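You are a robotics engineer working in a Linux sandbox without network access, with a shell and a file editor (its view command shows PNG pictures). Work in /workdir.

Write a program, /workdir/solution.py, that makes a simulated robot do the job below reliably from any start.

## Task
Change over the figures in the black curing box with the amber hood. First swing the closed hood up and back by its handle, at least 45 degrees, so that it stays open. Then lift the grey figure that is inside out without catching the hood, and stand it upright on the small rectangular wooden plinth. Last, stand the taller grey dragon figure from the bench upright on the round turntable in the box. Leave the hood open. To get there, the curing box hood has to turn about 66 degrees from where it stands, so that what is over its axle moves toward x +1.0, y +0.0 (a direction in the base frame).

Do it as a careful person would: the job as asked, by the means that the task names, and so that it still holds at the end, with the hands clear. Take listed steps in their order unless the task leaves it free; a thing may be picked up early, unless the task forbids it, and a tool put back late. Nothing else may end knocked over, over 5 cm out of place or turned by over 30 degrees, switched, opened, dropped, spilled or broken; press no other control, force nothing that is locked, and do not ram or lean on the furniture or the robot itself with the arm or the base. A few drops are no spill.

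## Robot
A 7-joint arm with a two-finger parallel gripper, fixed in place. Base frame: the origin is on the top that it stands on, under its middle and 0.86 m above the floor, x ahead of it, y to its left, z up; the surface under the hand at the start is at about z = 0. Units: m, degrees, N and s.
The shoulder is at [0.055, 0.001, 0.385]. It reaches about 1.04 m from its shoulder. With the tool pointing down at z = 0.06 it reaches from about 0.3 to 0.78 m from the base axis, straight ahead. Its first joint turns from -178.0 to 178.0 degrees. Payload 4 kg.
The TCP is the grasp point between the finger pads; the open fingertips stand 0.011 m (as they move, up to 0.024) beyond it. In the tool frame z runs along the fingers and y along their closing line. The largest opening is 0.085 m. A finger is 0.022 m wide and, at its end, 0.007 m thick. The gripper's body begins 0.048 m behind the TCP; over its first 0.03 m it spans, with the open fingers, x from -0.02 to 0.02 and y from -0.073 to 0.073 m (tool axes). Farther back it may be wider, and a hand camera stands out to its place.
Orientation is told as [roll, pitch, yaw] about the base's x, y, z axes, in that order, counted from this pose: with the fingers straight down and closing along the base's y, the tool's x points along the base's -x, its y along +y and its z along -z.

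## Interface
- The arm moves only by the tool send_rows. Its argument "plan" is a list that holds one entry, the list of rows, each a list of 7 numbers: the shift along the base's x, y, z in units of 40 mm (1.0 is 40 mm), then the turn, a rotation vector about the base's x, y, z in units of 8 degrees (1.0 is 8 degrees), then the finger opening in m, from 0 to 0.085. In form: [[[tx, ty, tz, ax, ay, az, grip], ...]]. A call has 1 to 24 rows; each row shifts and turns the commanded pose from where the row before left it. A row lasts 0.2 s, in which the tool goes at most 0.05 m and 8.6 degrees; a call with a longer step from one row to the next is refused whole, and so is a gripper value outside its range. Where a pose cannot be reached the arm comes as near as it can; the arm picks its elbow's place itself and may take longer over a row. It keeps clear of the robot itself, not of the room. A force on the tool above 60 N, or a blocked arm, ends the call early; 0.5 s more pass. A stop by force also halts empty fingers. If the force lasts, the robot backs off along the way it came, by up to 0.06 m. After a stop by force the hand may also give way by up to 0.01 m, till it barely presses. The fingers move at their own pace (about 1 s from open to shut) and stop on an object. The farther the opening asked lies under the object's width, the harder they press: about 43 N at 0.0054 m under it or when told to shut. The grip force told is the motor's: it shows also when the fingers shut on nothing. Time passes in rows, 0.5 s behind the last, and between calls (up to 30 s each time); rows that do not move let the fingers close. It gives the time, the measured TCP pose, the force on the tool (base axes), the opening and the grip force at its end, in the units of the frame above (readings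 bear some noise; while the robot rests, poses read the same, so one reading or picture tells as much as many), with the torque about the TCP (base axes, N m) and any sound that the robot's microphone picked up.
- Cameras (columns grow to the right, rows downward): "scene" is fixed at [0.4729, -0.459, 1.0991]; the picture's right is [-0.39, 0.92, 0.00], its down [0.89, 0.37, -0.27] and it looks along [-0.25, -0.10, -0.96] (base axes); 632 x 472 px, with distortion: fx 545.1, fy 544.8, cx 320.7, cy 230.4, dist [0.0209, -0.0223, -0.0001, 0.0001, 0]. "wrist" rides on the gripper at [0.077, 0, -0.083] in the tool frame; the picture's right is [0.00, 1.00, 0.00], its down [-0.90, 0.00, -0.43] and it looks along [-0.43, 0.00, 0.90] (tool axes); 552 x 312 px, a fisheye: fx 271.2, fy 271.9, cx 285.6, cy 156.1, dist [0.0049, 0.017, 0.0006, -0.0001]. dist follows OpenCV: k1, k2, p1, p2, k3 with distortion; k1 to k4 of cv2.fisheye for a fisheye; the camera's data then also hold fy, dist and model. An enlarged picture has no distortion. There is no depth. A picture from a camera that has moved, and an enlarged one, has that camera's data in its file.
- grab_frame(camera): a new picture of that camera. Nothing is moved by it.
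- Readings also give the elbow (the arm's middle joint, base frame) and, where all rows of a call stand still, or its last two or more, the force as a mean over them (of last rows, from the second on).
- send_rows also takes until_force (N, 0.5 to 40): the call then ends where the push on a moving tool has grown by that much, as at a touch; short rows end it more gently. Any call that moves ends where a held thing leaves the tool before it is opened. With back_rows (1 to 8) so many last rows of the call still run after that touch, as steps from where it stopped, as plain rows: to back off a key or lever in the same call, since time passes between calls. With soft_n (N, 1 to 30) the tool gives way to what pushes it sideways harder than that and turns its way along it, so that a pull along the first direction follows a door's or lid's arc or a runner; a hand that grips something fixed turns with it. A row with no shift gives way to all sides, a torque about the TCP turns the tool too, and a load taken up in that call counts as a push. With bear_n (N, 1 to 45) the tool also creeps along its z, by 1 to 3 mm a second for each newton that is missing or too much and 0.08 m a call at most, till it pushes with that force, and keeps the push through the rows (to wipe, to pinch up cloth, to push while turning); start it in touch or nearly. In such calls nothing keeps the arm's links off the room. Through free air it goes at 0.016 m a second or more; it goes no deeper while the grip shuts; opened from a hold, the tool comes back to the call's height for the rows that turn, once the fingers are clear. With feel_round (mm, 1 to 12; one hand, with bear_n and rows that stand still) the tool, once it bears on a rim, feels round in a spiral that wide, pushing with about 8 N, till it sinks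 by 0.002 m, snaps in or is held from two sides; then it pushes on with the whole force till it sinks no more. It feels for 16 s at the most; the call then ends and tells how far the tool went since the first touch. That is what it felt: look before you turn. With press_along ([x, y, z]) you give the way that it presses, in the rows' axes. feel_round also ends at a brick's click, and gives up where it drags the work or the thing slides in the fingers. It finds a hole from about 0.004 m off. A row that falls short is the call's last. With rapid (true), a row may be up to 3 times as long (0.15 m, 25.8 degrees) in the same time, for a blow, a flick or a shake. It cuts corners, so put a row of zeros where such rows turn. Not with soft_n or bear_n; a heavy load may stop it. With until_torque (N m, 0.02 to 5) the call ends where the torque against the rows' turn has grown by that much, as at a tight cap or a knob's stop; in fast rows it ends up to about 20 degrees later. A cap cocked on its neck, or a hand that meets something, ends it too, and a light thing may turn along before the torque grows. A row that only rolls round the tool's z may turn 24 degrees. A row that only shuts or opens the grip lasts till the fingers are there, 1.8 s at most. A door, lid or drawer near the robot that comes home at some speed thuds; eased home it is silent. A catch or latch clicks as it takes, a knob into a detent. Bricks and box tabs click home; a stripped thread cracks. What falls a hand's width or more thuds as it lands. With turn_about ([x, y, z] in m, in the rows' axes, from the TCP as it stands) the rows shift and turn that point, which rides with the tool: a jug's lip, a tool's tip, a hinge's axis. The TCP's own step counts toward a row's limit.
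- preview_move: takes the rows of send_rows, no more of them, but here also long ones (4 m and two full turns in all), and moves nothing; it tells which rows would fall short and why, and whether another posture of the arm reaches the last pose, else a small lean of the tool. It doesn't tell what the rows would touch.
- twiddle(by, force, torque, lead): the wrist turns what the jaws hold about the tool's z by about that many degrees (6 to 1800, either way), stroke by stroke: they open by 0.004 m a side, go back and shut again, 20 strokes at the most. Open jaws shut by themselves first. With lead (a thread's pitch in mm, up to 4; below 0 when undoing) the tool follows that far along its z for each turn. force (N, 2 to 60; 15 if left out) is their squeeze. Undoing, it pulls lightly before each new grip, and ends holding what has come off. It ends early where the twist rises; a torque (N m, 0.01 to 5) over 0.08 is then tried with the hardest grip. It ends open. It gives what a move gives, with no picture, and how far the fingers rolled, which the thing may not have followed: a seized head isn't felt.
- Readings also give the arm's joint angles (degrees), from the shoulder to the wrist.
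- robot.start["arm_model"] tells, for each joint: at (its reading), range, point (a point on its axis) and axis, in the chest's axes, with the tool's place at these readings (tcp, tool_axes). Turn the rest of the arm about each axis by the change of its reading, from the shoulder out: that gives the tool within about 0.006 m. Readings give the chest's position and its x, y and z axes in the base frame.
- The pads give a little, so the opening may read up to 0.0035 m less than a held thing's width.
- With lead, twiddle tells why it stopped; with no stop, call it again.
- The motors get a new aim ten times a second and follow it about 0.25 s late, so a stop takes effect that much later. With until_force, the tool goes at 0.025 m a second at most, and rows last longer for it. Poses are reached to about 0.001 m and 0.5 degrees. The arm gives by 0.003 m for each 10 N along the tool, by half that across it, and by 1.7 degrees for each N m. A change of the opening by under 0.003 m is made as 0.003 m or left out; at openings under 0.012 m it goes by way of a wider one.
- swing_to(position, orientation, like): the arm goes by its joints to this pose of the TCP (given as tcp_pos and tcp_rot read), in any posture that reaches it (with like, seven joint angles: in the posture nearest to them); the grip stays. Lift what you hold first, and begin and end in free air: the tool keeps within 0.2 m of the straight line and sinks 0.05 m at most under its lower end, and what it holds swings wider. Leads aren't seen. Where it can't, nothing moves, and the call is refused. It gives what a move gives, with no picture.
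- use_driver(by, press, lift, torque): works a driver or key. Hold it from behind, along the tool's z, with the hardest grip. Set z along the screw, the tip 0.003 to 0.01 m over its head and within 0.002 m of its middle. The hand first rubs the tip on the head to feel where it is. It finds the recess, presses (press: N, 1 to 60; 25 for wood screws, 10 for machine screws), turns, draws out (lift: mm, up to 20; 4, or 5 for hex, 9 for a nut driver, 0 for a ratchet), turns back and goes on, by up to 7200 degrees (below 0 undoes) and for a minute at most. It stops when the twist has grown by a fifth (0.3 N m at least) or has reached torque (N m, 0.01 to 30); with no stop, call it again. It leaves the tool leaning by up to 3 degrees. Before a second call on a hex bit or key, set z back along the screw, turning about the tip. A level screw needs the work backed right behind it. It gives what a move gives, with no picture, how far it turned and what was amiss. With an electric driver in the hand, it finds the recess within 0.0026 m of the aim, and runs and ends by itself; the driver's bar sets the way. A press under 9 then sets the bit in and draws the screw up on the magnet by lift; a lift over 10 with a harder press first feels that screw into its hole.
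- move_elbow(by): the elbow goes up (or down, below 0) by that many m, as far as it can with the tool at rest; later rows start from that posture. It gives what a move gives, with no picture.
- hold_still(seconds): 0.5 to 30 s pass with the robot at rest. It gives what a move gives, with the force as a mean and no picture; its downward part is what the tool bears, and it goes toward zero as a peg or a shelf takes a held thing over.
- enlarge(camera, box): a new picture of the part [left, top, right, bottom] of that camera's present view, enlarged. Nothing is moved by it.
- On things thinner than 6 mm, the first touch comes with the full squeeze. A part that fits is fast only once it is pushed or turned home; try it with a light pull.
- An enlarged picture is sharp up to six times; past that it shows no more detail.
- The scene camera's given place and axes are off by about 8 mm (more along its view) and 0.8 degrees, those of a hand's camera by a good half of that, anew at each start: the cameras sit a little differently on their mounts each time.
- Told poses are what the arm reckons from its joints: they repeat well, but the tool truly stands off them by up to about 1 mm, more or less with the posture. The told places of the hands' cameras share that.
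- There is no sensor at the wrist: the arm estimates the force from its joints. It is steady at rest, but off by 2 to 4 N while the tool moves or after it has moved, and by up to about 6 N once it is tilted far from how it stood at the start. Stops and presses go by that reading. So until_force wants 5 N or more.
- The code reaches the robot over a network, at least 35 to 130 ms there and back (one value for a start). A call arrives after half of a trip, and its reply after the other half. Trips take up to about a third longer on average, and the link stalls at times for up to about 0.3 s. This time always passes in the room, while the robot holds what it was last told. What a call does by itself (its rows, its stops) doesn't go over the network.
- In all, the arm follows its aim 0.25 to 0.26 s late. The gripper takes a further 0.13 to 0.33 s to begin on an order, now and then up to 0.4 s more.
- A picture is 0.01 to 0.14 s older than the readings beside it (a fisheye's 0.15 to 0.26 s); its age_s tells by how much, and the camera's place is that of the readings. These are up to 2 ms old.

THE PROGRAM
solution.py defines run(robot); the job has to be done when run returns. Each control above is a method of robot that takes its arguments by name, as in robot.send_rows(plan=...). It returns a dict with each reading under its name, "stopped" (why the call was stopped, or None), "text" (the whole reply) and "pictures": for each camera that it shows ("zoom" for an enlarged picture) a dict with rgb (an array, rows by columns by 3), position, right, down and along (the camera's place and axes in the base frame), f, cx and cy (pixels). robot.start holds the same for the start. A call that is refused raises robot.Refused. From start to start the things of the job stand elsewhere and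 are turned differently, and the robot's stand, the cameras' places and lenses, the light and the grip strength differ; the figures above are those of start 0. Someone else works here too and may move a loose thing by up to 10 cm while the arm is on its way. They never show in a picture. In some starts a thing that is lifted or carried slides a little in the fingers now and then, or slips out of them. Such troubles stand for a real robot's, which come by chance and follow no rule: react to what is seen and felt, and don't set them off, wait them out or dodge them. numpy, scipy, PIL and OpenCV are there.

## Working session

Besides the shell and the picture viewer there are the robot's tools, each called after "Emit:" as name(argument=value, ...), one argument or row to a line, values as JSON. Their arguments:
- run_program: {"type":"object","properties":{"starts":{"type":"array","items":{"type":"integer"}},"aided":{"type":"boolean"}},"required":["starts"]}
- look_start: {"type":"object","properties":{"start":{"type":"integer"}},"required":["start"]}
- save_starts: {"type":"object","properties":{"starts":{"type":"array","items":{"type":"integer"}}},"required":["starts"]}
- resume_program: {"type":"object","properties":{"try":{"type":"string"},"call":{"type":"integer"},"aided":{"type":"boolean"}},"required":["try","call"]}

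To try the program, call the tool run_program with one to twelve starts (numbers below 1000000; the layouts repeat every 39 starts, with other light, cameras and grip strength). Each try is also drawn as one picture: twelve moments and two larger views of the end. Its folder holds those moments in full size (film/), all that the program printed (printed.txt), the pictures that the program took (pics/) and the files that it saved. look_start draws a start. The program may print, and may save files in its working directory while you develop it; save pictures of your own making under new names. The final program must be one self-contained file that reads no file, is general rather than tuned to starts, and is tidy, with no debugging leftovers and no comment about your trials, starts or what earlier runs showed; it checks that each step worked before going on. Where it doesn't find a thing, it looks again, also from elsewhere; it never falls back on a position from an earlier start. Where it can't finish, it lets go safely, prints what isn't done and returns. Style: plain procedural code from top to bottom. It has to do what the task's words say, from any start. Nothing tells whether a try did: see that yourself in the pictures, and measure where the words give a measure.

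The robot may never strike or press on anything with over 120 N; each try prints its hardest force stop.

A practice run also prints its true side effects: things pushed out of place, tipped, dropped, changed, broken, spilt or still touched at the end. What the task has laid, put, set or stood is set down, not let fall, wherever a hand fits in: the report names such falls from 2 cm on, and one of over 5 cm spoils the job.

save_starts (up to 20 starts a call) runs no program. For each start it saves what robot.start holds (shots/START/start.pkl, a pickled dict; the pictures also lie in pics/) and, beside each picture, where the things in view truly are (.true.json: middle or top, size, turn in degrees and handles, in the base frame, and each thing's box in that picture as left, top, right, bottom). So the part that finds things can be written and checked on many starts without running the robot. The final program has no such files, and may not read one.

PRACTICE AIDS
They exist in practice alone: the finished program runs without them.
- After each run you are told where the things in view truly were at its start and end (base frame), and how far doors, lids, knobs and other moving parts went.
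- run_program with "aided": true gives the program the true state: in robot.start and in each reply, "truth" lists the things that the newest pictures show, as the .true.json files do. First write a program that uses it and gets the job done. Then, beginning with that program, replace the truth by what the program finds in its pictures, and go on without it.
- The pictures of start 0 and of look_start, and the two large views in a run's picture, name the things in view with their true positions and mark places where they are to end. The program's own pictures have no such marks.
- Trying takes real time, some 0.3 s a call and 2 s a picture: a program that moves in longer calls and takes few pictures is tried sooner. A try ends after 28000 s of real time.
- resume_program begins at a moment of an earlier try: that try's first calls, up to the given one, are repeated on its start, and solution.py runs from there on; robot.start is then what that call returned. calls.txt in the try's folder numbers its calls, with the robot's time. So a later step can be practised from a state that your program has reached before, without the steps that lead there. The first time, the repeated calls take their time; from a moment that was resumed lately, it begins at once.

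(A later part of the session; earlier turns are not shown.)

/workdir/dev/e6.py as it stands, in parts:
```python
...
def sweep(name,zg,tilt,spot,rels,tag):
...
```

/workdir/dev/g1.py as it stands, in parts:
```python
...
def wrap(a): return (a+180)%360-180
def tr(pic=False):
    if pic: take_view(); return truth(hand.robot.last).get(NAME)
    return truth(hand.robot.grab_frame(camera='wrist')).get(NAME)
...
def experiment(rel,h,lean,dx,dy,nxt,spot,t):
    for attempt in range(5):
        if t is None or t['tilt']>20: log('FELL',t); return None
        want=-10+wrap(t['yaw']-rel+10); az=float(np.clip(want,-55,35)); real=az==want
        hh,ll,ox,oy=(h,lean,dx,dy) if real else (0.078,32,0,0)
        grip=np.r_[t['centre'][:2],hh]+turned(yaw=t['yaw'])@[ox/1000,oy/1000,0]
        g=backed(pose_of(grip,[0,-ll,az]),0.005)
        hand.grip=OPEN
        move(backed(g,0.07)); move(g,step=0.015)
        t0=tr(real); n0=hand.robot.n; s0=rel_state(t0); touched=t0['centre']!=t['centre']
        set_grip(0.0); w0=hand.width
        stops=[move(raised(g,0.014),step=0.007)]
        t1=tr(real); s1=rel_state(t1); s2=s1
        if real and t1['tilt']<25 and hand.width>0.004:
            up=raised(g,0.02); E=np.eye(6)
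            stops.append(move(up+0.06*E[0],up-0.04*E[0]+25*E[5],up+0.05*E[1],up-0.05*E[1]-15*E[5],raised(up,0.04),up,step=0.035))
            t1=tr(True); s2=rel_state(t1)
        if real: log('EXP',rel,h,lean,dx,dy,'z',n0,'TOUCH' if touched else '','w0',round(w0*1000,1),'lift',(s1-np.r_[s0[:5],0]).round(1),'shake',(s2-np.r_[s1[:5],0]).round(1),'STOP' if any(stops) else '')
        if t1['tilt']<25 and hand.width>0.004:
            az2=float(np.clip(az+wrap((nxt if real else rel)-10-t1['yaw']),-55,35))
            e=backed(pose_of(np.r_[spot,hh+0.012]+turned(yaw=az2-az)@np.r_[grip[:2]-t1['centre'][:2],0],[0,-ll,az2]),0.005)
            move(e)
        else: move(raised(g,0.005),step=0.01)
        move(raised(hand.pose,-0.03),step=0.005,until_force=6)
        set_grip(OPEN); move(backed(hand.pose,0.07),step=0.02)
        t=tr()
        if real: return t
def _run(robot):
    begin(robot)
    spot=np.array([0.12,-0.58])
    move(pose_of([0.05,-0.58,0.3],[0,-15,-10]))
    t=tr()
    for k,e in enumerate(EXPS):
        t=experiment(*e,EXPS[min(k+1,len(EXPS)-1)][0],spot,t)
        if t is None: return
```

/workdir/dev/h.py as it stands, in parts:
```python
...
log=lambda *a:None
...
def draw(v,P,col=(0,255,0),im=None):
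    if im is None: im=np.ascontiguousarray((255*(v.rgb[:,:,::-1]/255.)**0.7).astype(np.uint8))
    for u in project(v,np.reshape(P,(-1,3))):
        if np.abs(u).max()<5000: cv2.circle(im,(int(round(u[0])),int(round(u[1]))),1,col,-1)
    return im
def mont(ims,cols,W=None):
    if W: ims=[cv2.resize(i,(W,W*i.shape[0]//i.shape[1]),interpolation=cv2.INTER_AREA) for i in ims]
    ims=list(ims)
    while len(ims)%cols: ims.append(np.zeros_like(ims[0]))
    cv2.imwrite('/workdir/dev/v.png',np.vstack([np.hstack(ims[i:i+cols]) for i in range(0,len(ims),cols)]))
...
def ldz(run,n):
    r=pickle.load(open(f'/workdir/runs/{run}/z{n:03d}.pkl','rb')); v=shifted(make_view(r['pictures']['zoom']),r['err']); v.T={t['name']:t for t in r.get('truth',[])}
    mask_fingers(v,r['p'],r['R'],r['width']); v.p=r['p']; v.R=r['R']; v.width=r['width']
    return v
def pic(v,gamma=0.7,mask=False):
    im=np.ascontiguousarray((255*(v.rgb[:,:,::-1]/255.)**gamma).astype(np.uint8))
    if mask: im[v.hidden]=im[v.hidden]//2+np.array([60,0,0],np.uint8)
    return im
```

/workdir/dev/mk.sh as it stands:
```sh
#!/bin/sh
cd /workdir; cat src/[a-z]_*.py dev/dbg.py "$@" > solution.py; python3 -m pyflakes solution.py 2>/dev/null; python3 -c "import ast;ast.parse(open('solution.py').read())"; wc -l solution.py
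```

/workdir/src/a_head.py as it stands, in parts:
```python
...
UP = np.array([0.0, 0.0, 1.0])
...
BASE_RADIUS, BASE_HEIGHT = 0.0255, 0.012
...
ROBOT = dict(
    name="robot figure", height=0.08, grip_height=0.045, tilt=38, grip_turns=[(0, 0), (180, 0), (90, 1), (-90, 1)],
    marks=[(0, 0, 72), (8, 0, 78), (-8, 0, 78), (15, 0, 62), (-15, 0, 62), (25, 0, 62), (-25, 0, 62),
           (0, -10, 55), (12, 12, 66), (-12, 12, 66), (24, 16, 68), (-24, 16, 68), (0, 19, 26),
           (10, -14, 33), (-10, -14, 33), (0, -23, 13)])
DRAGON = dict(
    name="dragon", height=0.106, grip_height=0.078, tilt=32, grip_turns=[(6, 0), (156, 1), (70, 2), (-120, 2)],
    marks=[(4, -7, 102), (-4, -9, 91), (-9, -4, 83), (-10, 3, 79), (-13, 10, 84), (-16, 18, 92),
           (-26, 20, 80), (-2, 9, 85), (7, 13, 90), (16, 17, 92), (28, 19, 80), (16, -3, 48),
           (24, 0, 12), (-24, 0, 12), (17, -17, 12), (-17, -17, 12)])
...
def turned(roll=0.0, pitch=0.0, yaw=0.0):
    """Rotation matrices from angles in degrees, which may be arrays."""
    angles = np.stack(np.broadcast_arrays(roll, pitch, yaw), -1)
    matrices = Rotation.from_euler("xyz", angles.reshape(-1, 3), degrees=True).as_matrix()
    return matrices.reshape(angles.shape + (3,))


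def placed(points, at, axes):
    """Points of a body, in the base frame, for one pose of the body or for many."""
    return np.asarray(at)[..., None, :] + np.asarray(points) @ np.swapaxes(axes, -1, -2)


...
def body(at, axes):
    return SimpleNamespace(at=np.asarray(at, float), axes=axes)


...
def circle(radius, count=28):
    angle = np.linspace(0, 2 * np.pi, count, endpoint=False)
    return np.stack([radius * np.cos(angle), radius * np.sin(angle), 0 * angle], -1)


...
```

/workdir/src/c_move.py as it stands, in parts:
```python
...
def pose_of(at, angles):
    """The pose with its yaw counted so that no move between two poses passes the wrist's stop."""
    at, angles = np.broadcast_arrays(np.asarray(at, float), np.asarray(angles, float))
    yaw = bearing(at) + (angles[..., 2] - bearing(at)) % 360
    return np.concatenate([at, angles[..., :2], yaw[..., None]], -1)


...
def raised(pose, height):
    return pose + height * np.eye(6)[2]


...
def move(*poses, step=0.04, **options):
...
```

Emit:
run_program(
  starts=[3],
  aided=true,
)

```text
start 3: the program ran to its end; ended at 468 s after 392 calls; force stops 0; side effects: casting tipped; picture: runs/017_start3/film.png
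truly, at the start (base frame, m): curing box hood middle [0.464, -0.64, 0.125], turned to -0.0 degrees (shut 0.0, open 85.0); statue plinth middle [0.182, -0.767, 0.013], turned -56.0 degrees; raw dragon casting middle [0.135, -0.591, 0.053], turned 70.0 degrees; water jug middle [0.145, -0.33, 0.073], turned -90.0 degrees
truly, at the end (base frame, m): curing box hood middle [0.464, -0.64, 0.125], turned to -0.0 degrees (shut 0.0, open 85.0); statue plinth middle [0.182, -0.767, 0.013], turned -56.0 degrees; raw dragon casting middle [0.207, -0.609, 0.019], turned 179.0 degrees; sponge middle [0.065, -0.807, 0.016]; curing box start button middle [0.32, -0.57, 0.043], slid to -0.0 (shut 0.0, open 0.002); water jug middle [0.145, -0.33, 0.073], turned -90.0 degrees; bright paint pot middle [0.285, -0.807, 0.023], turned 0.0 degrees; bright paint pot middle [0.285, -0.857, 0.023], turned 0.0 degrees; ultrasonic bath start button middle [0.392, -0.365, 0.103], slid to -0.0 (shut 0.0, open 0.002); bright paint pot middle [0.285, -0.907, 0.023], turned 0.0 degrees; ultrasonic bath time knob middle [0.39, -0.31, 0.109], turned to 0.0 degrees (shut 0.0, open 60.0); paint mixer shake button middle [0.415, -0.83, 0.063], slid to -0.0 (shut 0.0, open 0.002)
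truly, parts that move: curing box hood turns from 0 (shut) to 85 (open) degrees: -0 at the start, -0 to -0 on the way, -0 at the end; curing box start button slides from 0 (shut) to 2 (open) mm: -0 at the start, -0 to -0 on the way, -0 at the end; ultrasonic bath start button slides from 0 (shut) to 2 (open) mm: -0 at the start, -0 to -0 on the way, -0 at the end; paint mixer shake button slides from 0 (shut) to 2 (open) mm: -0 at the start, -0 to -0 on the way, -0 at the end; ultrasonic bath time knob turns from 0 (shut) to 60 (open) degrees: 0 at the start, 0 to 0 on the way, 0 at the end; paint mixer spinning cup turns from 0 (shut) to 360 (open) degrees: 0 at the start, 0 to 0 on the way, 0 at the end
```

```bash
cd /workdir; grep "EXP\|FELL" runs/017_start3/log.txt | sed 's/\.0,/,/g; s/\.0\]/]/g' | cut -c1-150
```

```text
EXP 60 0.078 32 0 0 z 1  w0 49.6 lift [1, -10, 1, -1, 1, 49.6] shake [0, 0, 0, 0, -1, 49.6] 
EXP 60 0.087 32 0 0 z 4  w0 49.6 lift [2, -11, 0, -1, 0, 49.6] shake [0, 0, 0, 0, 0, 49.6] 
EXP 60 0.069 32 0 0 z 7  w0 49.2 lift [2, -13, 1, -2, 5, 48] shake [1, 0, 1, 1, 0, 48] 
EXP 60 0.06 32 0 0 z 10  w0 51.2 lift [1, -12, 0, -2, 2, 51.6] shake [0, 0, 0, 0, 0, 51.6] 
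EXP 40 0.078 32 0 0 z 13  w0 32.0 lift [-6, -6, 2, -36, 5, 32] shake [5, 2, 0, 1, 0, 30.8] 
EXP 40 0.087 32 0 0 z 16  w0 48.0 lift [-1, -9, -1, -5, 0, 48] shake [0, 0, 1, 0, 0, 48] 
EXP 40 0.069 32 0 0 z 19  w0 32.4 lift [-5, -4, -1, -35, 0, 32.4] shake [37, 14, -25, -6, 0, 0] STOP
EXP 40 0.06 32 0 0 z 22  w0 22.8 lift [9, -5, 3, 0, 9, 22.8] shake [0, -1, 0, 1, 0, 22.8] 
EXP 20 0.078 32 0 0 z 25  w0 31.2 lift [3, -4, 1, -14, 1, 30.8] shake [0, 1, -1, 1, -1, 30.8] 
EXP 20 0.087 32 0 0 z 28  w0 31.6 lift [6, -2, 0, -15, 2, 31.6] shake [10, 3, -20, 2, 20, 7.6] STOP
EXP 20 0.069 32 0 0 z 31  w0 30.0 lift [2, -3, 0, -10, 2, 30] shake [2, -1, 1, 3, 4, 29.2] 
EXP 20 0.06 32 0 0 z 34  w0 31.2 lift [0, -2, 0, 1, 0, 31.6] shake [0, 1, 0, -1, 1, 31.6] 
EXP 0 0.078 32 0 0 z 37  w0 31.2 lift [3, -4, 0, 5, 0, 31.2] shake [-1, 1, 1, 0, 0, 31.2] 
EXP 0 0.087 32 0 0 z 40  w0 32.0 lift [5, -2, 0, 5, 2, 31.6] shake [1, 1, 0, 0, 0, 31.6] 
EXP 0 0.069 32 0 0 z 43  w0 32.4 lift [0, -3, 0, 3, 1, 32.4] shake [13, 2, -20, 8, 2, 30] 
EXP 0 0.06 32 0 0 z 46  w0 32.8 lift [3, -2, 0, 8, 2, 32.8] shake [-1, -1, -1, 0, 0, 32.8] 
EXP -20 0.078 32 0 0 z 49  w0 31.6 lift [7, -2, 0, 25, 1, 31.6] shake [19, 4, -19, 16, 15, 8.4] 
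EXP -20 0.087 32 0 0 z 52  w0 29.6 lift [13, 2, -1, 30, 6, 29.6] shake [3, 1, 0, 3, 1, 28.4] 
EXP -20 0.069 32 0 0 z 55  w0 31.6 lift [6, -3, 0, 24, 1, 31.6] shake [1, 0, 0, 0, 0, 31.6] 
EXP -20 0.06 32 0 0 z 58  w0 34.4 lift [1, -3, -13, 20, 1, 32.4] shake [1, 0, 0, 3, 0, 31.2] 
EXP -40 0.078 32 0 0 z 61  w0 7.2 lift [36, 5, 1, 75, 12, 6.8] shake [-2, 2, -2, -2, 3, 6.4] 
EXP -40 0.087 32 0 0 z 64  w0 38.4 lift [8, -23, 6, 12, 23, 38.4] shake [0, 0, 0, 0, 0, 38.4] 
EXP -40 0.069 32 0 0 z 67  w0 38.8 lift [11, -13, 1, 16, 3, 38.8] shake [74, 57, -80, -135, 97, 0] STOP
FELL {'name': 'raw dragon casting', 'centre': [0.207, -0.609, 0.019], 'size': [0.059, 0.052, 0.106], 'yaw': 179, 'tilt': 100, 'foot_top_z': [-0.028, 0
```

```bash
cd /workdir
python3 - <<'E'
s=open('dev/g1.py').read()
s=s.replace("up=raised(g,0.02)","up=raised(g,0.012)").replace("move(up+0.06*E[0],up-0.04*E[0]+25*E[5],up+0.05*E[1],up-0.05*E[1]-15*E[5],raised(up,0.04),up,step=0.035)","move(up+0.025*E[0],up+20*E[5],up+0.025*E[1],up,step=0.025)")
s=s.replace("""    spot=np.array([0.12,-0.58])
    move(pose_of([0.05,-0.58,0.3],[0,-15,-10]))
    t=tr()
""","""    move(pose_of([0.05,-0.58,0.3],[0,-15,-10]))
    t=tr(); spot=np.array(t['centre'][:2])
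    rels=RELS[min(RELS,key=lambda y:abs(wrap(y-t['yaw'])))]
    EXPS=[(rel,h,32,0,0) for rel in rels for h in (0.078,0.069,0.06,0.054)]
""")
open('dev/g1.py','w').write(s)
E
cat > /tmp/x.py <<'E'
RELS={-76:[-80,-100,-60],-107:[-120,-140],-153:[-160,-180],159:[160,140],96:[100,80,120],1:[10,30,50,-30]}
E
dev/mk.sh dev/g1.py /tmp/x.py
```

```text
1101 solution.py
```

Emit:
run_program(
  starts=[34,10,13,16,11,22],
  aided=true,
)

```text
start 34: the program ran to its end; ended at 37 s after 31 calls; force stops 0; side effects: casting tipped; picture: runs/018_start34/film.png
truly, at the start (base frame, m): curing box hood middle [0.464, -0.64, 0.125], turned to -0.0 degrees (shut 0.0, open 85.0); statue plinth middle [0.049, -0.572, 0.013], turned -174.0 degrees; raw dragon casting middle [0.13, -0.687, 0.053], turned -76.0 degrees; water jug middle [0.145, -0.33, 0.073], turned -90.0 degrees
truly, at the end (base frame, m): curing box hood middle [0.464, -0.64, 0.125], turned to -0.0 degrees (shut 0.0, open 85.0); statue plinth middle [0.049, -0.572, 0.013], turned -174.0 degrees; raw dragon casting middle [0.169, -0.746, 0.019], turned 146.0 degrees; bright paint pot middle [0.245, -0.77, 0.023], turned 0.0 degrees; sponge middle [0.025, -0.77, 0.016]; bright paint pot middle [0.245, -0.82, 0.023], turned 0.0 degrees; bright paint pot middle [0.245, -0.87, 0.023], turned 0.0 degrees; curing box start button middle [0.32, -0.57, 0.043], slid to -0.0 (shut 0.0, open 0.002); paint mixer shake button middle [0.415, -0.83, 0.063], slid to -0.0 (shut 0.0, open 0.002); badge blank middle [0.185, -1.01, 0.003], turned -90.0 degrees; paint mixer spinning cup middle [0.485, -0.86, 0.069], turned to 0.0 degrees (shut 0.0, open 360.0); water jug middle [0.145, -0.33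, 0.073], turned -90.0 degrees; badge blank middle [0.185, -1.09, 0.003], turned -90.0 degrees; ultrasonic bath start button middle [0.392, -0.365, 0.103], slid to -0.0 (shut 0.0, open 0.002); badge press ram middle [0.37, -1.05, 0.183], slid to -0.0 (shut 0.0, open 0.087); badge press lever middle [0.348, -1.05, 0.331], turned to -0.0 degrees (shut 0.0, open 35.0)
truly, parts that move: curing box hood turns from 0 (shut) to 85 (open) degrees: -0 at the start, -0 to -0 on the way, -0 at the end; curing box start button slides from 0 (shut) to 2 (open) mm: -0 at the start, -0 to -0 on the way, -0 at the end; ultrasonic bath start button slides from 0 (shut) to 2 (open) mm: -0 at the start, -0 to -0 on the way, -0 at the end; paint mixer shake button slides from 0 (shut) to 2 (open) mm: -0 at the start, -0 to -0 on the way, -0 at the end; paint mixer spinning cup turns from 0 (shut) to 360 (open) degrees: 0 at the start, 0 to 0 on the way, 0 at the end; badge press ram slides from 0 (shut) to 87 (open) mm: -0 at the start, -0 to -0 on the way, -0 at the end; badge press lever turns from 0 (shut) to 35 (open) degrees: -0 at the start, -0 to -0 on the way, -0 at the end

start 10: the program ran to its end; ended at 139 s after 130 calls; force stops 0; side effects: none; picture: runs/018_start10/film.png
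truly, at the start (base frame, m): curing box hood middle [0.464, -0.64, 0.125], turned to -0.0 degrees (shut 0.0, open 85.0); statue plinth middle [0.022, -0.612, 0.013], turned -43.0 degrees; raw dragon casting middle [0.203, -0.623, 0.053], turned -107.0 degrees; water jug middle [0.145, -0.33, 0.073], turned -90.0 degrees
truly, at the end (base frame, m): curing box hood middle [0.464, -0.64, 0.125], turned to -0.0 degrees (shut 0.0, open 85.0); statue plinth middle [0.022, -0.612, 0.013], turned -43.0 degrees; raw dragon casting middle [0.203, -0.623, 0.053], turned -148.0 degrees; curing box start button middle [0.32, -0.57, 0.043], slid to -0.0 (shut 0.0, open 0.002); bright paint pot middle [0.251, -0.77, 0.023], turned 0.0 degrees; sponge middle [0.031, -0.77, 0.016]; bright paint pot middle [0.251, -0.82, 0.023], turned 0.0 degrees; bright paint pot middle [0.251, -0.87, 0.023], turned 0.0 degrees; water jug middle [0.145, -0.33, 0.073], turned -90.0 degrees; paint mixer shake button middle [0.415, -0.83, 0.063], slid to -0.0 (shut 0.0, open 0.002); ultrasonic bath start button middle [0.392, -0.365, 0.103], slid to -0.0 (shut 0.0, open 0.002); ultrasonic bath time knob middle [0.39, -0.31, 0.109], turned to 0.0 degrees (shut 0.0, open 60.0); badge blank middle [0.185, -1.01, 0.003], turned -90.0 degrees; paint mixer spinning cup middle [0.485, -0.86, 0.069], turned to 0.0 degrees (shut 0.0, open 360.0); cleaning tank middle [0.52, -0.37, 0.118], turned 0.0 degrees
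truly, parts that move: curing box hood turns from 0 (shut) to 85 (open) degrees: -0 at the start, -0 to -0 on the way, -0 at the end; curing box start button slides from 0 (shut) to 2 (open) mm: -0 at the start, -0 to -0 on the way, -0 at the end; paint mixer shake button slides from 0 (shut) to 2 (open) mm: -0 at the start, -0 to -0 on the way, -0 at the end; ultrasonic bath start button slides from 0 (shut) to 2 (open) mm: -0 at the start, -0 to -0 on the way, -0 at the end; ultrasonic bath time knob turns from 0 (shut) to 60 (open) degrees: 0 at the start, 0 to 0 on the way, 0 at the end; paint mixer spinning cup turns from 0 (shut) to 360 (open) degrees: 0 at the start, 0 to 0 on the way, 0 at the end

start 13: the program ran to its end; ended at 157 s after 138 calls; force stops 0; side effects: none; picture: runs/018_start13/film.png
truly, at the start (base frame, m): curing box hood middle [0.464, -0.64, 0.125], turned to -0.0 degrees (shut 0.0, open 85.0); statue plinth middle [0.1, -0.795, 0.013], turned -122.0 degrees; raw dragon casting middle [0.039, -0.508, 0.053], turned -153.0 degrees; water jug middle [0.145, -0.33, 0.073], turned -90.0 degrees
truly, at the end (base frame, m): curing box hood middle [0.464, -0.64, 0.125], turned to -0.0 degrees (shut 0.0, open 85.0); statue plinth middle [0.1, -0.795, 0.013], turned -122.0 degrees; raw dragon casting middle [0.03, -0.486, 0.053], turned 132.0 degrees; water jug middle [0.145, -0.33, 0.073], turned -90.0 degrees; curing box start button middle [0.32, -0.57, 0.043], slid to -0.0 (shut 0.0, open 0.002); sponge middle [-0.021, -0.77, 0.016]; bright paint pot middle [0.199, -0.77, 0.023], turned 0.0 degrees; ultrasonic bath start button middle [0.392, -0.365, 0.103], slid to -0.0 (shut 0.0, open 0.002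); ultrasonic bath time knob middle [0.39, -0.31, 0.109], turned to 0.0 degrees (shut 0.0, open 60.0); pickup winder wire spool middle [0.175, -0.076, 0.076], turned to 0.0 degrees (shut 0.0, open 360.0); bright paint pot middle [0.199, -0.82, 0.023], turned 0.0 degrees
truly, parts that move: curing box hood turns from 0 (shut) to 85 (open) degrees: -0 at the start, -0 to -0 on the way, -0 at the end; curing box start button slides from 0 (shut) to 2 (open) mm: -0 at the start, -0 to -0 on the way, -0 at the end; ultrasonic bath start button slides from 0 (shut) to 2 (open) mm: -0 at the start, -0 to -0 on the way, -0 at the end; ultrasonic bath time knob turns from 0 (shut) to 60 (open) degrees: 0 at the start, 0 to 0 on the way, 0 at the end; pickup winder wire spool turns from 0 (shut) to 360 (open) degrees: 0 at the start, 0 to 0 on the way, 0 at the end

start 16: the program ran to its end; ended at 141 s after 130 calls; force stops 0; side effects: none; picture: runs/018_start16/film.png
truly, at the start (base frame, m): curing box hood middle [0.464, -0.69, 0.125], turned to -0.0 degrees (shut 0.0, open 85.0); statue plinth middle [0.008, -0.71, 0.013], turned 99.0 degrees; raw dragon casting middle [0.084, -0.529, 0.053], turned 159.0 degrees; water jug middle [0.145, -0.38, 0.073], turned -90.0 degrees
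truly, at the end (base frame, m): curing box hood middle [0.464, -0.69, 0.125], turned to -0.0 degrees (shut 0.0, open 85.0); statue plinth middle [0.008, -0.71, 0.013], turned 99.0 degrees; raw dragon casting middle [0.087, -0.533, 0.053], turned 138.0 degrees; water jug middle [0.145, -0.38, 0.073], turned -90.0 degrees; curing box start button middle [0.32, -0.62, 0.043], slid to -0.0 (shut 0.0, open 0.002); ultrasonic bath start button middle [0.392, -0.415, 0.103], slid to -0.0 (shut 0.0, open 0.002); sponge middle [0.065, -0.887, 0.016]; ultrasonic bath time knob middle [0.39, -0.36, 0.109], turned to 0.0 degrees (shut 0.0, open 60.0); pickup winder wire spool middle [0.175, -0.126, 0.076], turned to 0.0 degrees (shut 0.0, open 360.0); bright paint pot middle [0.285, -0.887, 0.023], turned 0.0 degrees
truly, parts that move: curing box hood turns from 0 (shut) to 85 (open) degrees: -0 at the start, -0 to -0 on the way, -0 at the end; curing box start button slides from 0 (shut) to 2 (open) mm: -0 at the start, -0 to -0 on the way, -0 at the end; ultrasonic bath start button slides from 0 (shut) to 2 (open) mm: -0 at the start, -0 to -0 on the way, -0 at the end; ultrasonic bath time knob turns from 0 (shut) to 60 (open) degrees: 0 at the start, 0 to 0 on the way, 0 at the end; pickup winder wire spool turns from 0 (shut) to 360 (open) degrees: 0 at the start, 0 to 0 on the way, 0 at the end; pickup winder crank turns from 0 (shut) to 360 (open) degrees: 0 at the start, 0 to 0 on the way, 0 at the end; pickup winder zero button slides from 0 (shut) to 2 (open) mm: -0 at the start, -0 to -0 on the way, -0 at the end

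start 11: the program ran to its end; ended at 222 s after 194 calls; force stops 0; side effects: none; picture: runs/018_start11/film.png
truly, at the start (base frame, m): curing box hood middle [0.464, -0.64, 0.125], turned to -0.0 degrees (shut 0.0, open 85.0); statue plinth middle [0.095, -0.563, 0.013], turned 86.0 degrees; raw dragon casting middle [0.101, -0.705, 0.053], turned 96.0 degrees; ultrasonic bath time knob middle [0.39, -0.31, 0.109], turned to 0.0 degrees (shut 0.0, open 60.0); ultrasonic bath start button middle [0.392, -0.365, 0.103], slid to -0.0 (shut 0.0, open 0.002); cleaning tank middle [0.52, -0.37, 0.118], turned 0.0 degrees; resin casting manual middle [0.533, -0.014, 0.455], turned -90.0 degrees; drum tuning manual middle [0.537, 0.022, 0.455], turned -90.0 degrees; patch wiring manual middle [0.542, 0.04, 0.455], turned -90.0 degrees; room acoustics manual middle [0.532, 0.058, 0.455], turned -90.0 degrees; mic placement manual middle [0.532, 0.076, 0.455], turned -90.0 degrees
truly, at the end (base frame, m): curing box hood middle [0.464, -0.64, 0.125], turned to -0.0 degrees (shut 0.0, open 85.0); statue plinth middle [0.095, -0.563, 0.013], turned 86.0 degrees; raw dragon casting middle [0.1, -0.707, 0.053], turned 93.0 degrees; sponge middle [0.065, -0.818, 0.016]; bright paint pot middle [0.285, -0.818, 0.023], turned 0.0 degrees; curing box start button middle [0.32, -0.57, 0.043], slid to -0.0 (shut 0.0, open 0.002); bright paint pot middle [0.285, -0.868, 0.023], turned 0.0 degrees; bright paint pot middle [0.285, -0.918, 0.023], turned 0.0 degrees; badge blank middle [0.185, -1.01, 0.003], turned -90.0 degrees; water jug middle [0.145, -0.33, 0.073], turned -90.0 degrees; paint mixer shake button middle [0.415, -0.83, 0.063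], slid to -0.0 (shut 0.0, open 0.002); badge blank middle [0.185, -1.09, 0.003], turned -90.0 degrees
truly, parts that move: curing box hood turns from 0 (shut) to 85 (open) degrees: -0 at the start, -0 to -0 on the way, -0 at the end; ultrasonic bath time knob turns from 0 (shut) to 60 (open) degrees: 0 at the start, 0 to 0 on the way, 0 at the end; ultrasonic bath start button slides from 0 (shut) to 2 (open) mm: -0 at the start, -0 to -0 on the way, -0 at the end; curing box start button slides from 0 (shut) to 2 (open) mm: -0 at the start, -0 to -0 on the way, -0 at the end; paint mixer shake button slides from 0 (shut) to 2 (open) mm: -0 at the start, -0 to -0 on the way, -0 at the end; paint mixer spinning cup turns from 0 (shut) to 360 (open) degrees: 0 at the start, 0 to 0 on the way, 0 at the end; badge press ram slides from 0 (shut) to 87 (open) mm: -0 at the start, -0 to -0 on the way, -0 at the end

start 22: the program ran to its end; ended at 292 s after 258 calls; force stops 0; side effects: none; picture: runs/018_start22/film.png
truly, at the start (base frame, m): curing box hood middle [0.464, -0.69, 0.125], turned to -0.0 degrees (shut 0.0, open 85.0); statue plinth middle [0.183, -0.692, 0.013], turned 126.0 degrees; raw dragon casting middle [0.129, -0.564, 0.053], turned 1.0 degrees; ultrasonic bath time knob middle [0.39, -0.36, 0.109], turned to 0.0 degrees (shut 0.0, open 60.0); ultrasonic bath start button middle [0.392, -0.415, 0.103], slid to -0.0 (shut 0.0, open 0.002); water jug middle [0.145, -0.38, 0.073], turned -90.0 degrees; resin casting manual middle [0.533, -0.064, 0.455], turned -90.0 degrees; cleaning tank middle [0.52, -0.42, 0.118], turned 0.0 degrees; turntable manual middle [0.54, -0.046, 0.455], turned -90.0 degrees; drum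 tuning manual middle [0.537, -0.028, 0.455], turned -90.0 degrees; pickup winder zero button middle [0.325, -0.128, 0.063], slid to -0.0 (shut 0.0, open 0.002); pickup winder wire spool middle [0.175, -0.126, 0.076], turned to 0.0 degrees (shut 0.0, open 360.0); pickup winder crank middle [0.225, -0.079, 0.094], turned to 0.0 degrees (shut 0.0, open 360.0); patch wiring manual middle [0.542, -0.01, 0.455], turned -90.0 degrees
truly, at the end (base frame, m): curing box hood middle [0.464, -0.69, 0.125], turned to -0.0 degrees (shut 0.0, open 85.0); statue plinth middle [0.183, -0.692, 0.013], turned 126.0 degrees; raw dragon casting middle [0.136, -0.566, 0.053], turned 7.0 degrees; water jug middle [0.143, -0.374, 0.073], turned -92.0 degrees; curing box start button middle [0.32, -0.62, 0.043], slid to -0.0 (shut 0.0, open 0.002); ultrasonic bath start button middle [0.392, -0.415, 0.103], slid to -0.0 (shut 0.0, open 0.002); sponge middle [0.021, -0.82, 0.016]; ultrasonic bath time knob middle [0.39, -0.36, 0.109], turned to 0.0 degrees (shut 0.0, open 60.0); bright paint pot middle [0.241, -0.82, 0.023], turned 0.0 degrees; pickup winder wire spool middle [0.175, -0.126, 0.076], turned to 0.0 degrees (shut 0.0, open 360.0); bright paint pot middle [0.241, -0.87, 0.023], turned 0.0 degrees; cleaning tank middle [0.52, -0.42, 0.118], turned 0.0 degrees; bright paint pot middle [0.241, -0.92, 0.023], turned 0.0 degrees
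truly, parts that move: curing box hood turns from 0 (shut) to 85 (open) degrees: -0 at the start, -0 to -0 on the way, -0 at the end; ultrasonic bath time knob turns from 0 (shut) to 60 (open) degrees: 0 at the start, 0 to 0 on the way, 0 at the end; ultrasonic bath start button slides from 0 (shut) to 2 (open) mm: -0 at the start, -0 to -0 on the way, -0 at the end; pickup winder zero button slides from 0 (shut) to 2 (open) mm: -0 at the start, -0 to -0 on the way, -0 at the end; pickup winder wire spool turns from 0 (shut) to 360 (open) degrees: 0 at the start, 0 to 0 on the way, 0 at the end; pickup winder crank turns from 0 (shut) to 360 (open) degrees: 0 at the start, 0 to 0 on the way, 0 at the end; curing box start button slides from 0 (shut) to 2 (open) mm: -0 at the start, -0 to -0 on the way, -0 at the end; paint mixer shake button slides from 0 (shut) to 2 (open) mm: -0 at the start, -0 to -0 on the way, -0 at the end
```

```bash
cd /workdir; for s in 22 34 10 13 16 11; do echo $s; grep "EXP\|FELL" runs/018_start$s/log.txt | sed 's/\.0,/,/g; s/\.0\]/]/g; s/ 32 0 0 / /; s/, / /g' | cut -c5-150; done
```

```text
22
10 0.078 z 1  w0 31.2 lift [0 -3 0 -6 0 31.2] shake [0 -1 -1 0 0 30.8] 
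10 0.069 z 4  w0 30.4 lift [0 -2 -1 -2 0 30.4] shake [2 0 1 1 1 30] 
10 0.06 z 7  w0 32.3 lift [1 -3 1 3 1 32.3] shake [1 0 0 0 0 32.3] 
10 0.054 z 10  w0 30.4 lift [1 -1 1 6 4 30.4] shake [-1 -2 -4 3 0 30] 
30 0.078 z 13  w0 31.9 lift [-6 -8 2 -28 6 31.9] shake [0 0 0 0 0 31.9] 
30 0.069 z 16  w0 30.8 lift [4 -2 -1 -16 0 30.8] shake [1 0 1 0 0 30.8] 
30 0.06 z 19  w0 31.2 lift [2 -2 1 -9 1 31.2] shake [0 0 0 1 -1 31.5] 
30 0.054 z 22 TOUCH w0 28.1 lift [1 -1 -1 1 4 28.1] shake [0 1 0 0 -1 28.1] 
50 0.078 z 25  w0 50.2 lift [0 -11 -1 -2 0 50.2] shake [0 -1 1 -1 2 49.8] 
50 0.069 z 28  w0 50.2 lift [1 -12 0 -3 0 50.2] shake [-1 1 0 0 0 50.2] 
50 0.06 z 31  w0 47.5 lift [0 -13 4 -3 7 47.5] shake [0 0 0 0 0 47.5] 
50 0.054 z 34  w0 48.3 lift [-1 -13 1 -5 2 48.3] shake [1 -1 0 0 0 48.3] 
-30 0.078 z 37  w0 31.5 lift [13 -1 -1 38 3 30.4] shake [0 0 0 0 1 30.4] 
-30 0.069 z 40  w0 20.5 lift [23 -7 1 43 3 20.5] shake [0 -1 0 0 0 20.5] 
-30 0.06 z 43  w0 38.8 lift [20 -7 -9 57 10 21.3] shake [1 -1 0 0 1 21.3] 
-30 0.054 z 46  w0 22.0 lift [27 7 1 71 14 6.1] shake [-1 0 1 0 0 6.1] 
34
-80 0.078 z 1  w0 44.0 lift [34 -49 -13 -60 0 0] shake [0 0 0 0 0 0] STOP
-80 0.069 z 3  w0 46.7 lift [14 -9 -9 -33 9 16.5] shake [10 -11 7 14 29 11.6] STOP
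 {'name': 'raw dragon casting' 'centre': [0.169 -0.746 0.019] 'size': [0.059 0.052 0.106] 'yaw': 146 'tilt': 100 'foot_top_z': [-0.028 0.067]}
10
-120 0.078 z 1  w0 48.8 lift [0 10 1 4 1 48.8] shake [-1 1 1 -1 1 48.8] 
-120 0.069 z 4  w0 48.0 lift [-1 11 2 4 3 48] shake [-1 1 0 1 0 48] 
-120 0.06 z 7  w0 49.1 lift [1 11 1 3 1 49.1] shake [0 0 -1 0 0 49.1] 
-120 0.054 z 10  w0 17.5 lift [3 9 2 22 11 17.5] shake [-1 0 1 0 0 17.5] 
-140 0.078 z 13  w0 48.4 lift [2 9 0 -2 1 48.4] shake [1 0 1 0 0 48.4] 
-140 0.069 z 16  w0 44.5 lift [7 12 1 -9 4 44.5] shake [-1 0 0 0 1 44.5] 
-140 0.06 z 19  w0 47.6 lift [2 14 -1 0 4 47.6] shake [0 0 1 0 0 47.6] 
-140 0.054 z 22  w0 51.6 lift [2 9 -1 -2 2 51.2] shake [-1 -1 0 0 -1 51.2] 
13
-160 0.078 z 1  w0 42.5 lift [2 8 1 -4 3 42.5] shake [1 0 0 -1 1 42.5] 
-160 0.069 z 4  w0 18.7 lift [7 8 -4 333 3 18.7] shake [0 -1 1 0 0 18.7] 
-160 0.06 z 7 TOUCH w0 20.2 lift [6 -33 -11 0 1 20.2] shake [-1 0 0 -1 0 18.7] 
-160 0.054 z 10 TOUCH w0 20.5 lift [8 -32 -11 0 -1 20.5] shake [-1 -1 0 -4 1 19.1] 
-180 0.078 z 13  w0 36.4 lift [1 5 2 -3 6 36.4] shake [0 0 1 -1 0 36.4] 
-180 0.069 z 16  w0 39.6 lift [0 3 0 -1 0 39.6] shake [0 0 -1 0 1 39.6] 
-180 0.06 z 19  w0 18.0 lift [-2 7 0 358 11 18] shake [0 1 -1 -1 0 18] 
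-180 0.054 z 22  w0 15.5 lift [-1 3 2 -354 32 15.5] shake [0 0 0 0 0 15.5] 
16
160 0.078 z 1  w0 18.6 lift [10 5 -1 -5 2 18.6] shake [1 1 0 -3 3 17.9] 
160 0.069 z 4  w0 19.4 lift [1 8 1 -5 6 19.4] shake [0 0 0 0 0 19.4] 
160 0.06 z 7  w0 17.5 lift [-5 4 4 -2 17 17.5] shake [0 0 0 0 0 17.5] 
160 0.054 z 10  w0 33.1 lift [0 0 0 -6 23 24.7] shake [-1 0 0 0 0 24.7] 
140 0.078 z 13  w0 32.7 lift [-5 16 6 30 20 32.7] shake [1 0 0 0 0 32.7] 
140 0.069 z 16  w0 20.9 lift [-1 9 3 17 9 20.5] shake [1 0 1 0 -1 20.5] 
140 0.06 z 19  w0 25.8 lift [3 -2 0 -7 12 25.8] shake [0 0 0 2 1 25.8] 
140 0.054 z 22 TOUCH w0 31.5 lift [-1 -3 0 -6 13 27] shake [4 2 -9 0 -1 25.5] 
11
100 0.078 z 1  w0 47.2 lift [0 12 0 4 3 47.2] shake [0 -1 0 0 1 46.7] 
100 0.069 z 4  w0 50.8 lift [-4 11 -2 6 0 50.8] shake [0 -1 1 1 0 50.8] 
100 0.06 z 7  w0 56.4 lift [-1 7 0 4 1 56.4] shake [0 0 0 0 0 56.4] 
100 0.054 z 10  w0 59.2 lift [-6 13 -13 11 3 50.4] shake [0 -1 0 -1 -1 50.4] STOP
80 0.078 z 13  w0 46.7 lift [-3 -8 -1 -6 0 46.7] shake [0 -1 1 0 1 46.7] 
80 0.069 z 16  w0 52.4 lift [-3 -8 0 -8 1 52.4] shake [0 0 0 0 1 52.4] 
80 0.06 z 19  w0 56.4 lift [-2 -8 0 -5 1 56.4] shake [0 0 0 -1 1 56.4] 
80 0.054 z 22 TOUCH w0 57.2 lift [-1 -8 -1 -4 7 57.2] shake [0 -1 0 0 0 57.2] 
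120 0.078 z 25  w0 43.6 lift [3 16 2 0 4 43.2] shake [0 -1 1 0 0 43.2] 
120 0.069 z 28  w0 46.0 lift [0 14 -1 5 1 45.2] shake [0 0 0 0 -1 45.2] 
120 0.06 z 31  w0 52.0 lift [0 10 -1 1 1 52] shake [1 1 0 0 0 52] 
120 0.054 z 34 TOUCH w0 52.4 lift [3 9 -2 2 1 52.4] shake [-1 -1 0 0 1 52] 
```

```bash
cd /workdir
cd dev; cat > held_data.py <<'E'
from h import *
import re
def cases():
    out=[]
    for run in ['017_start3']+[f'018_start{s}' for s in (22,34,10,13,16,11)]:
        for l in open(f'/workdir/runs/{run}/log.txt'):
            m=re.match(r'EXP (\S+) (\S+) .* z (\d+) ',l)
            if m:
                n=int(m[3]); h=float(m[2])
                if h<0.065: continue
                ns=[n+1]+([n+2] if 'shake [0.0, 0.0, 0.0, 0.0, 0.0, 0.0]' not in l else [])
                out.append((run,n,ns,'raw dragon casting',h,None))
    for run in sorted(glob.glob('/workdir/runs/016*')+glob.glob('/workdir/runs/019*')):
        L=open(run+'/log.txt').read().split('\n'); run=run.split('/')[-1]
        for i,l in enumerate(L):
            if l.startswith('pregrip'):
                n=int(L[i-1].split()[0][1:]); name='raw dragon casting' if 'dragon' in l else 'raw robot casting'
                nums=[float(x) for x in re.findall(r'-?\d+\.\d+',l)]; ns=[]
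                for j in range(i+1,len(L)):
                    if L[j].startswith('    z') and L[j+1].startswith('at '): ns.append(int(L[j].split()[0][1:]))
                    elif L[j].startswith('    z'): break
                out.append((run,n,ns,name,0.078 if 'dragon' in l else 0.045,body(nums[:3],np.reshape(nums[3:],(3,3)))))
    return out
def load(c):
    run,n,ns,name,h,b=c
    ref=ldz(run,n); t=ref.T[name]
    if b is None: b=body(np.r_[t['centre'][:2],t['foot_top_z'][0]],turned(yaw=t['yaw']))
    F=SimpleNamespace(**{**(DRAGON if 'dragon' in name else ROBOT),'grip_height':h},at=b.at,axes=b.axes)
    vs=[]
    for k in ns:
        v=ldz(run,k); v.n=k
        if v.width>0.004 and name in v.T: v.t=v.T[name]; vs.append(v)
    return F,ref,vs
E
cat > t16.py <<'E'
from held_data import *
C=cases(); print(len(C),sum(len(c[2]) for c in C))
ims=[]
for c in [C[0],C[3],C[-1],C[-2],C[-4],C[-5],C[-7],C[-9]]:
    F,ref,vs=load(c)
    for v in (ref,vs[-1]):
        im=pic(v,0.6,True)
        if v is ref: draw(v,placed(np.r_[circle(BASE_RADIUS),circle(BASE_RADIUS)+0.013*UP,np.outer(np.arange(0,0.1,0.01),UP)],F.at,F.axes),im=im)
        ims.append(im[:440,86:486])
mont(ims,8,240)
E
python3 t16.py
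```

```text
58 135
```

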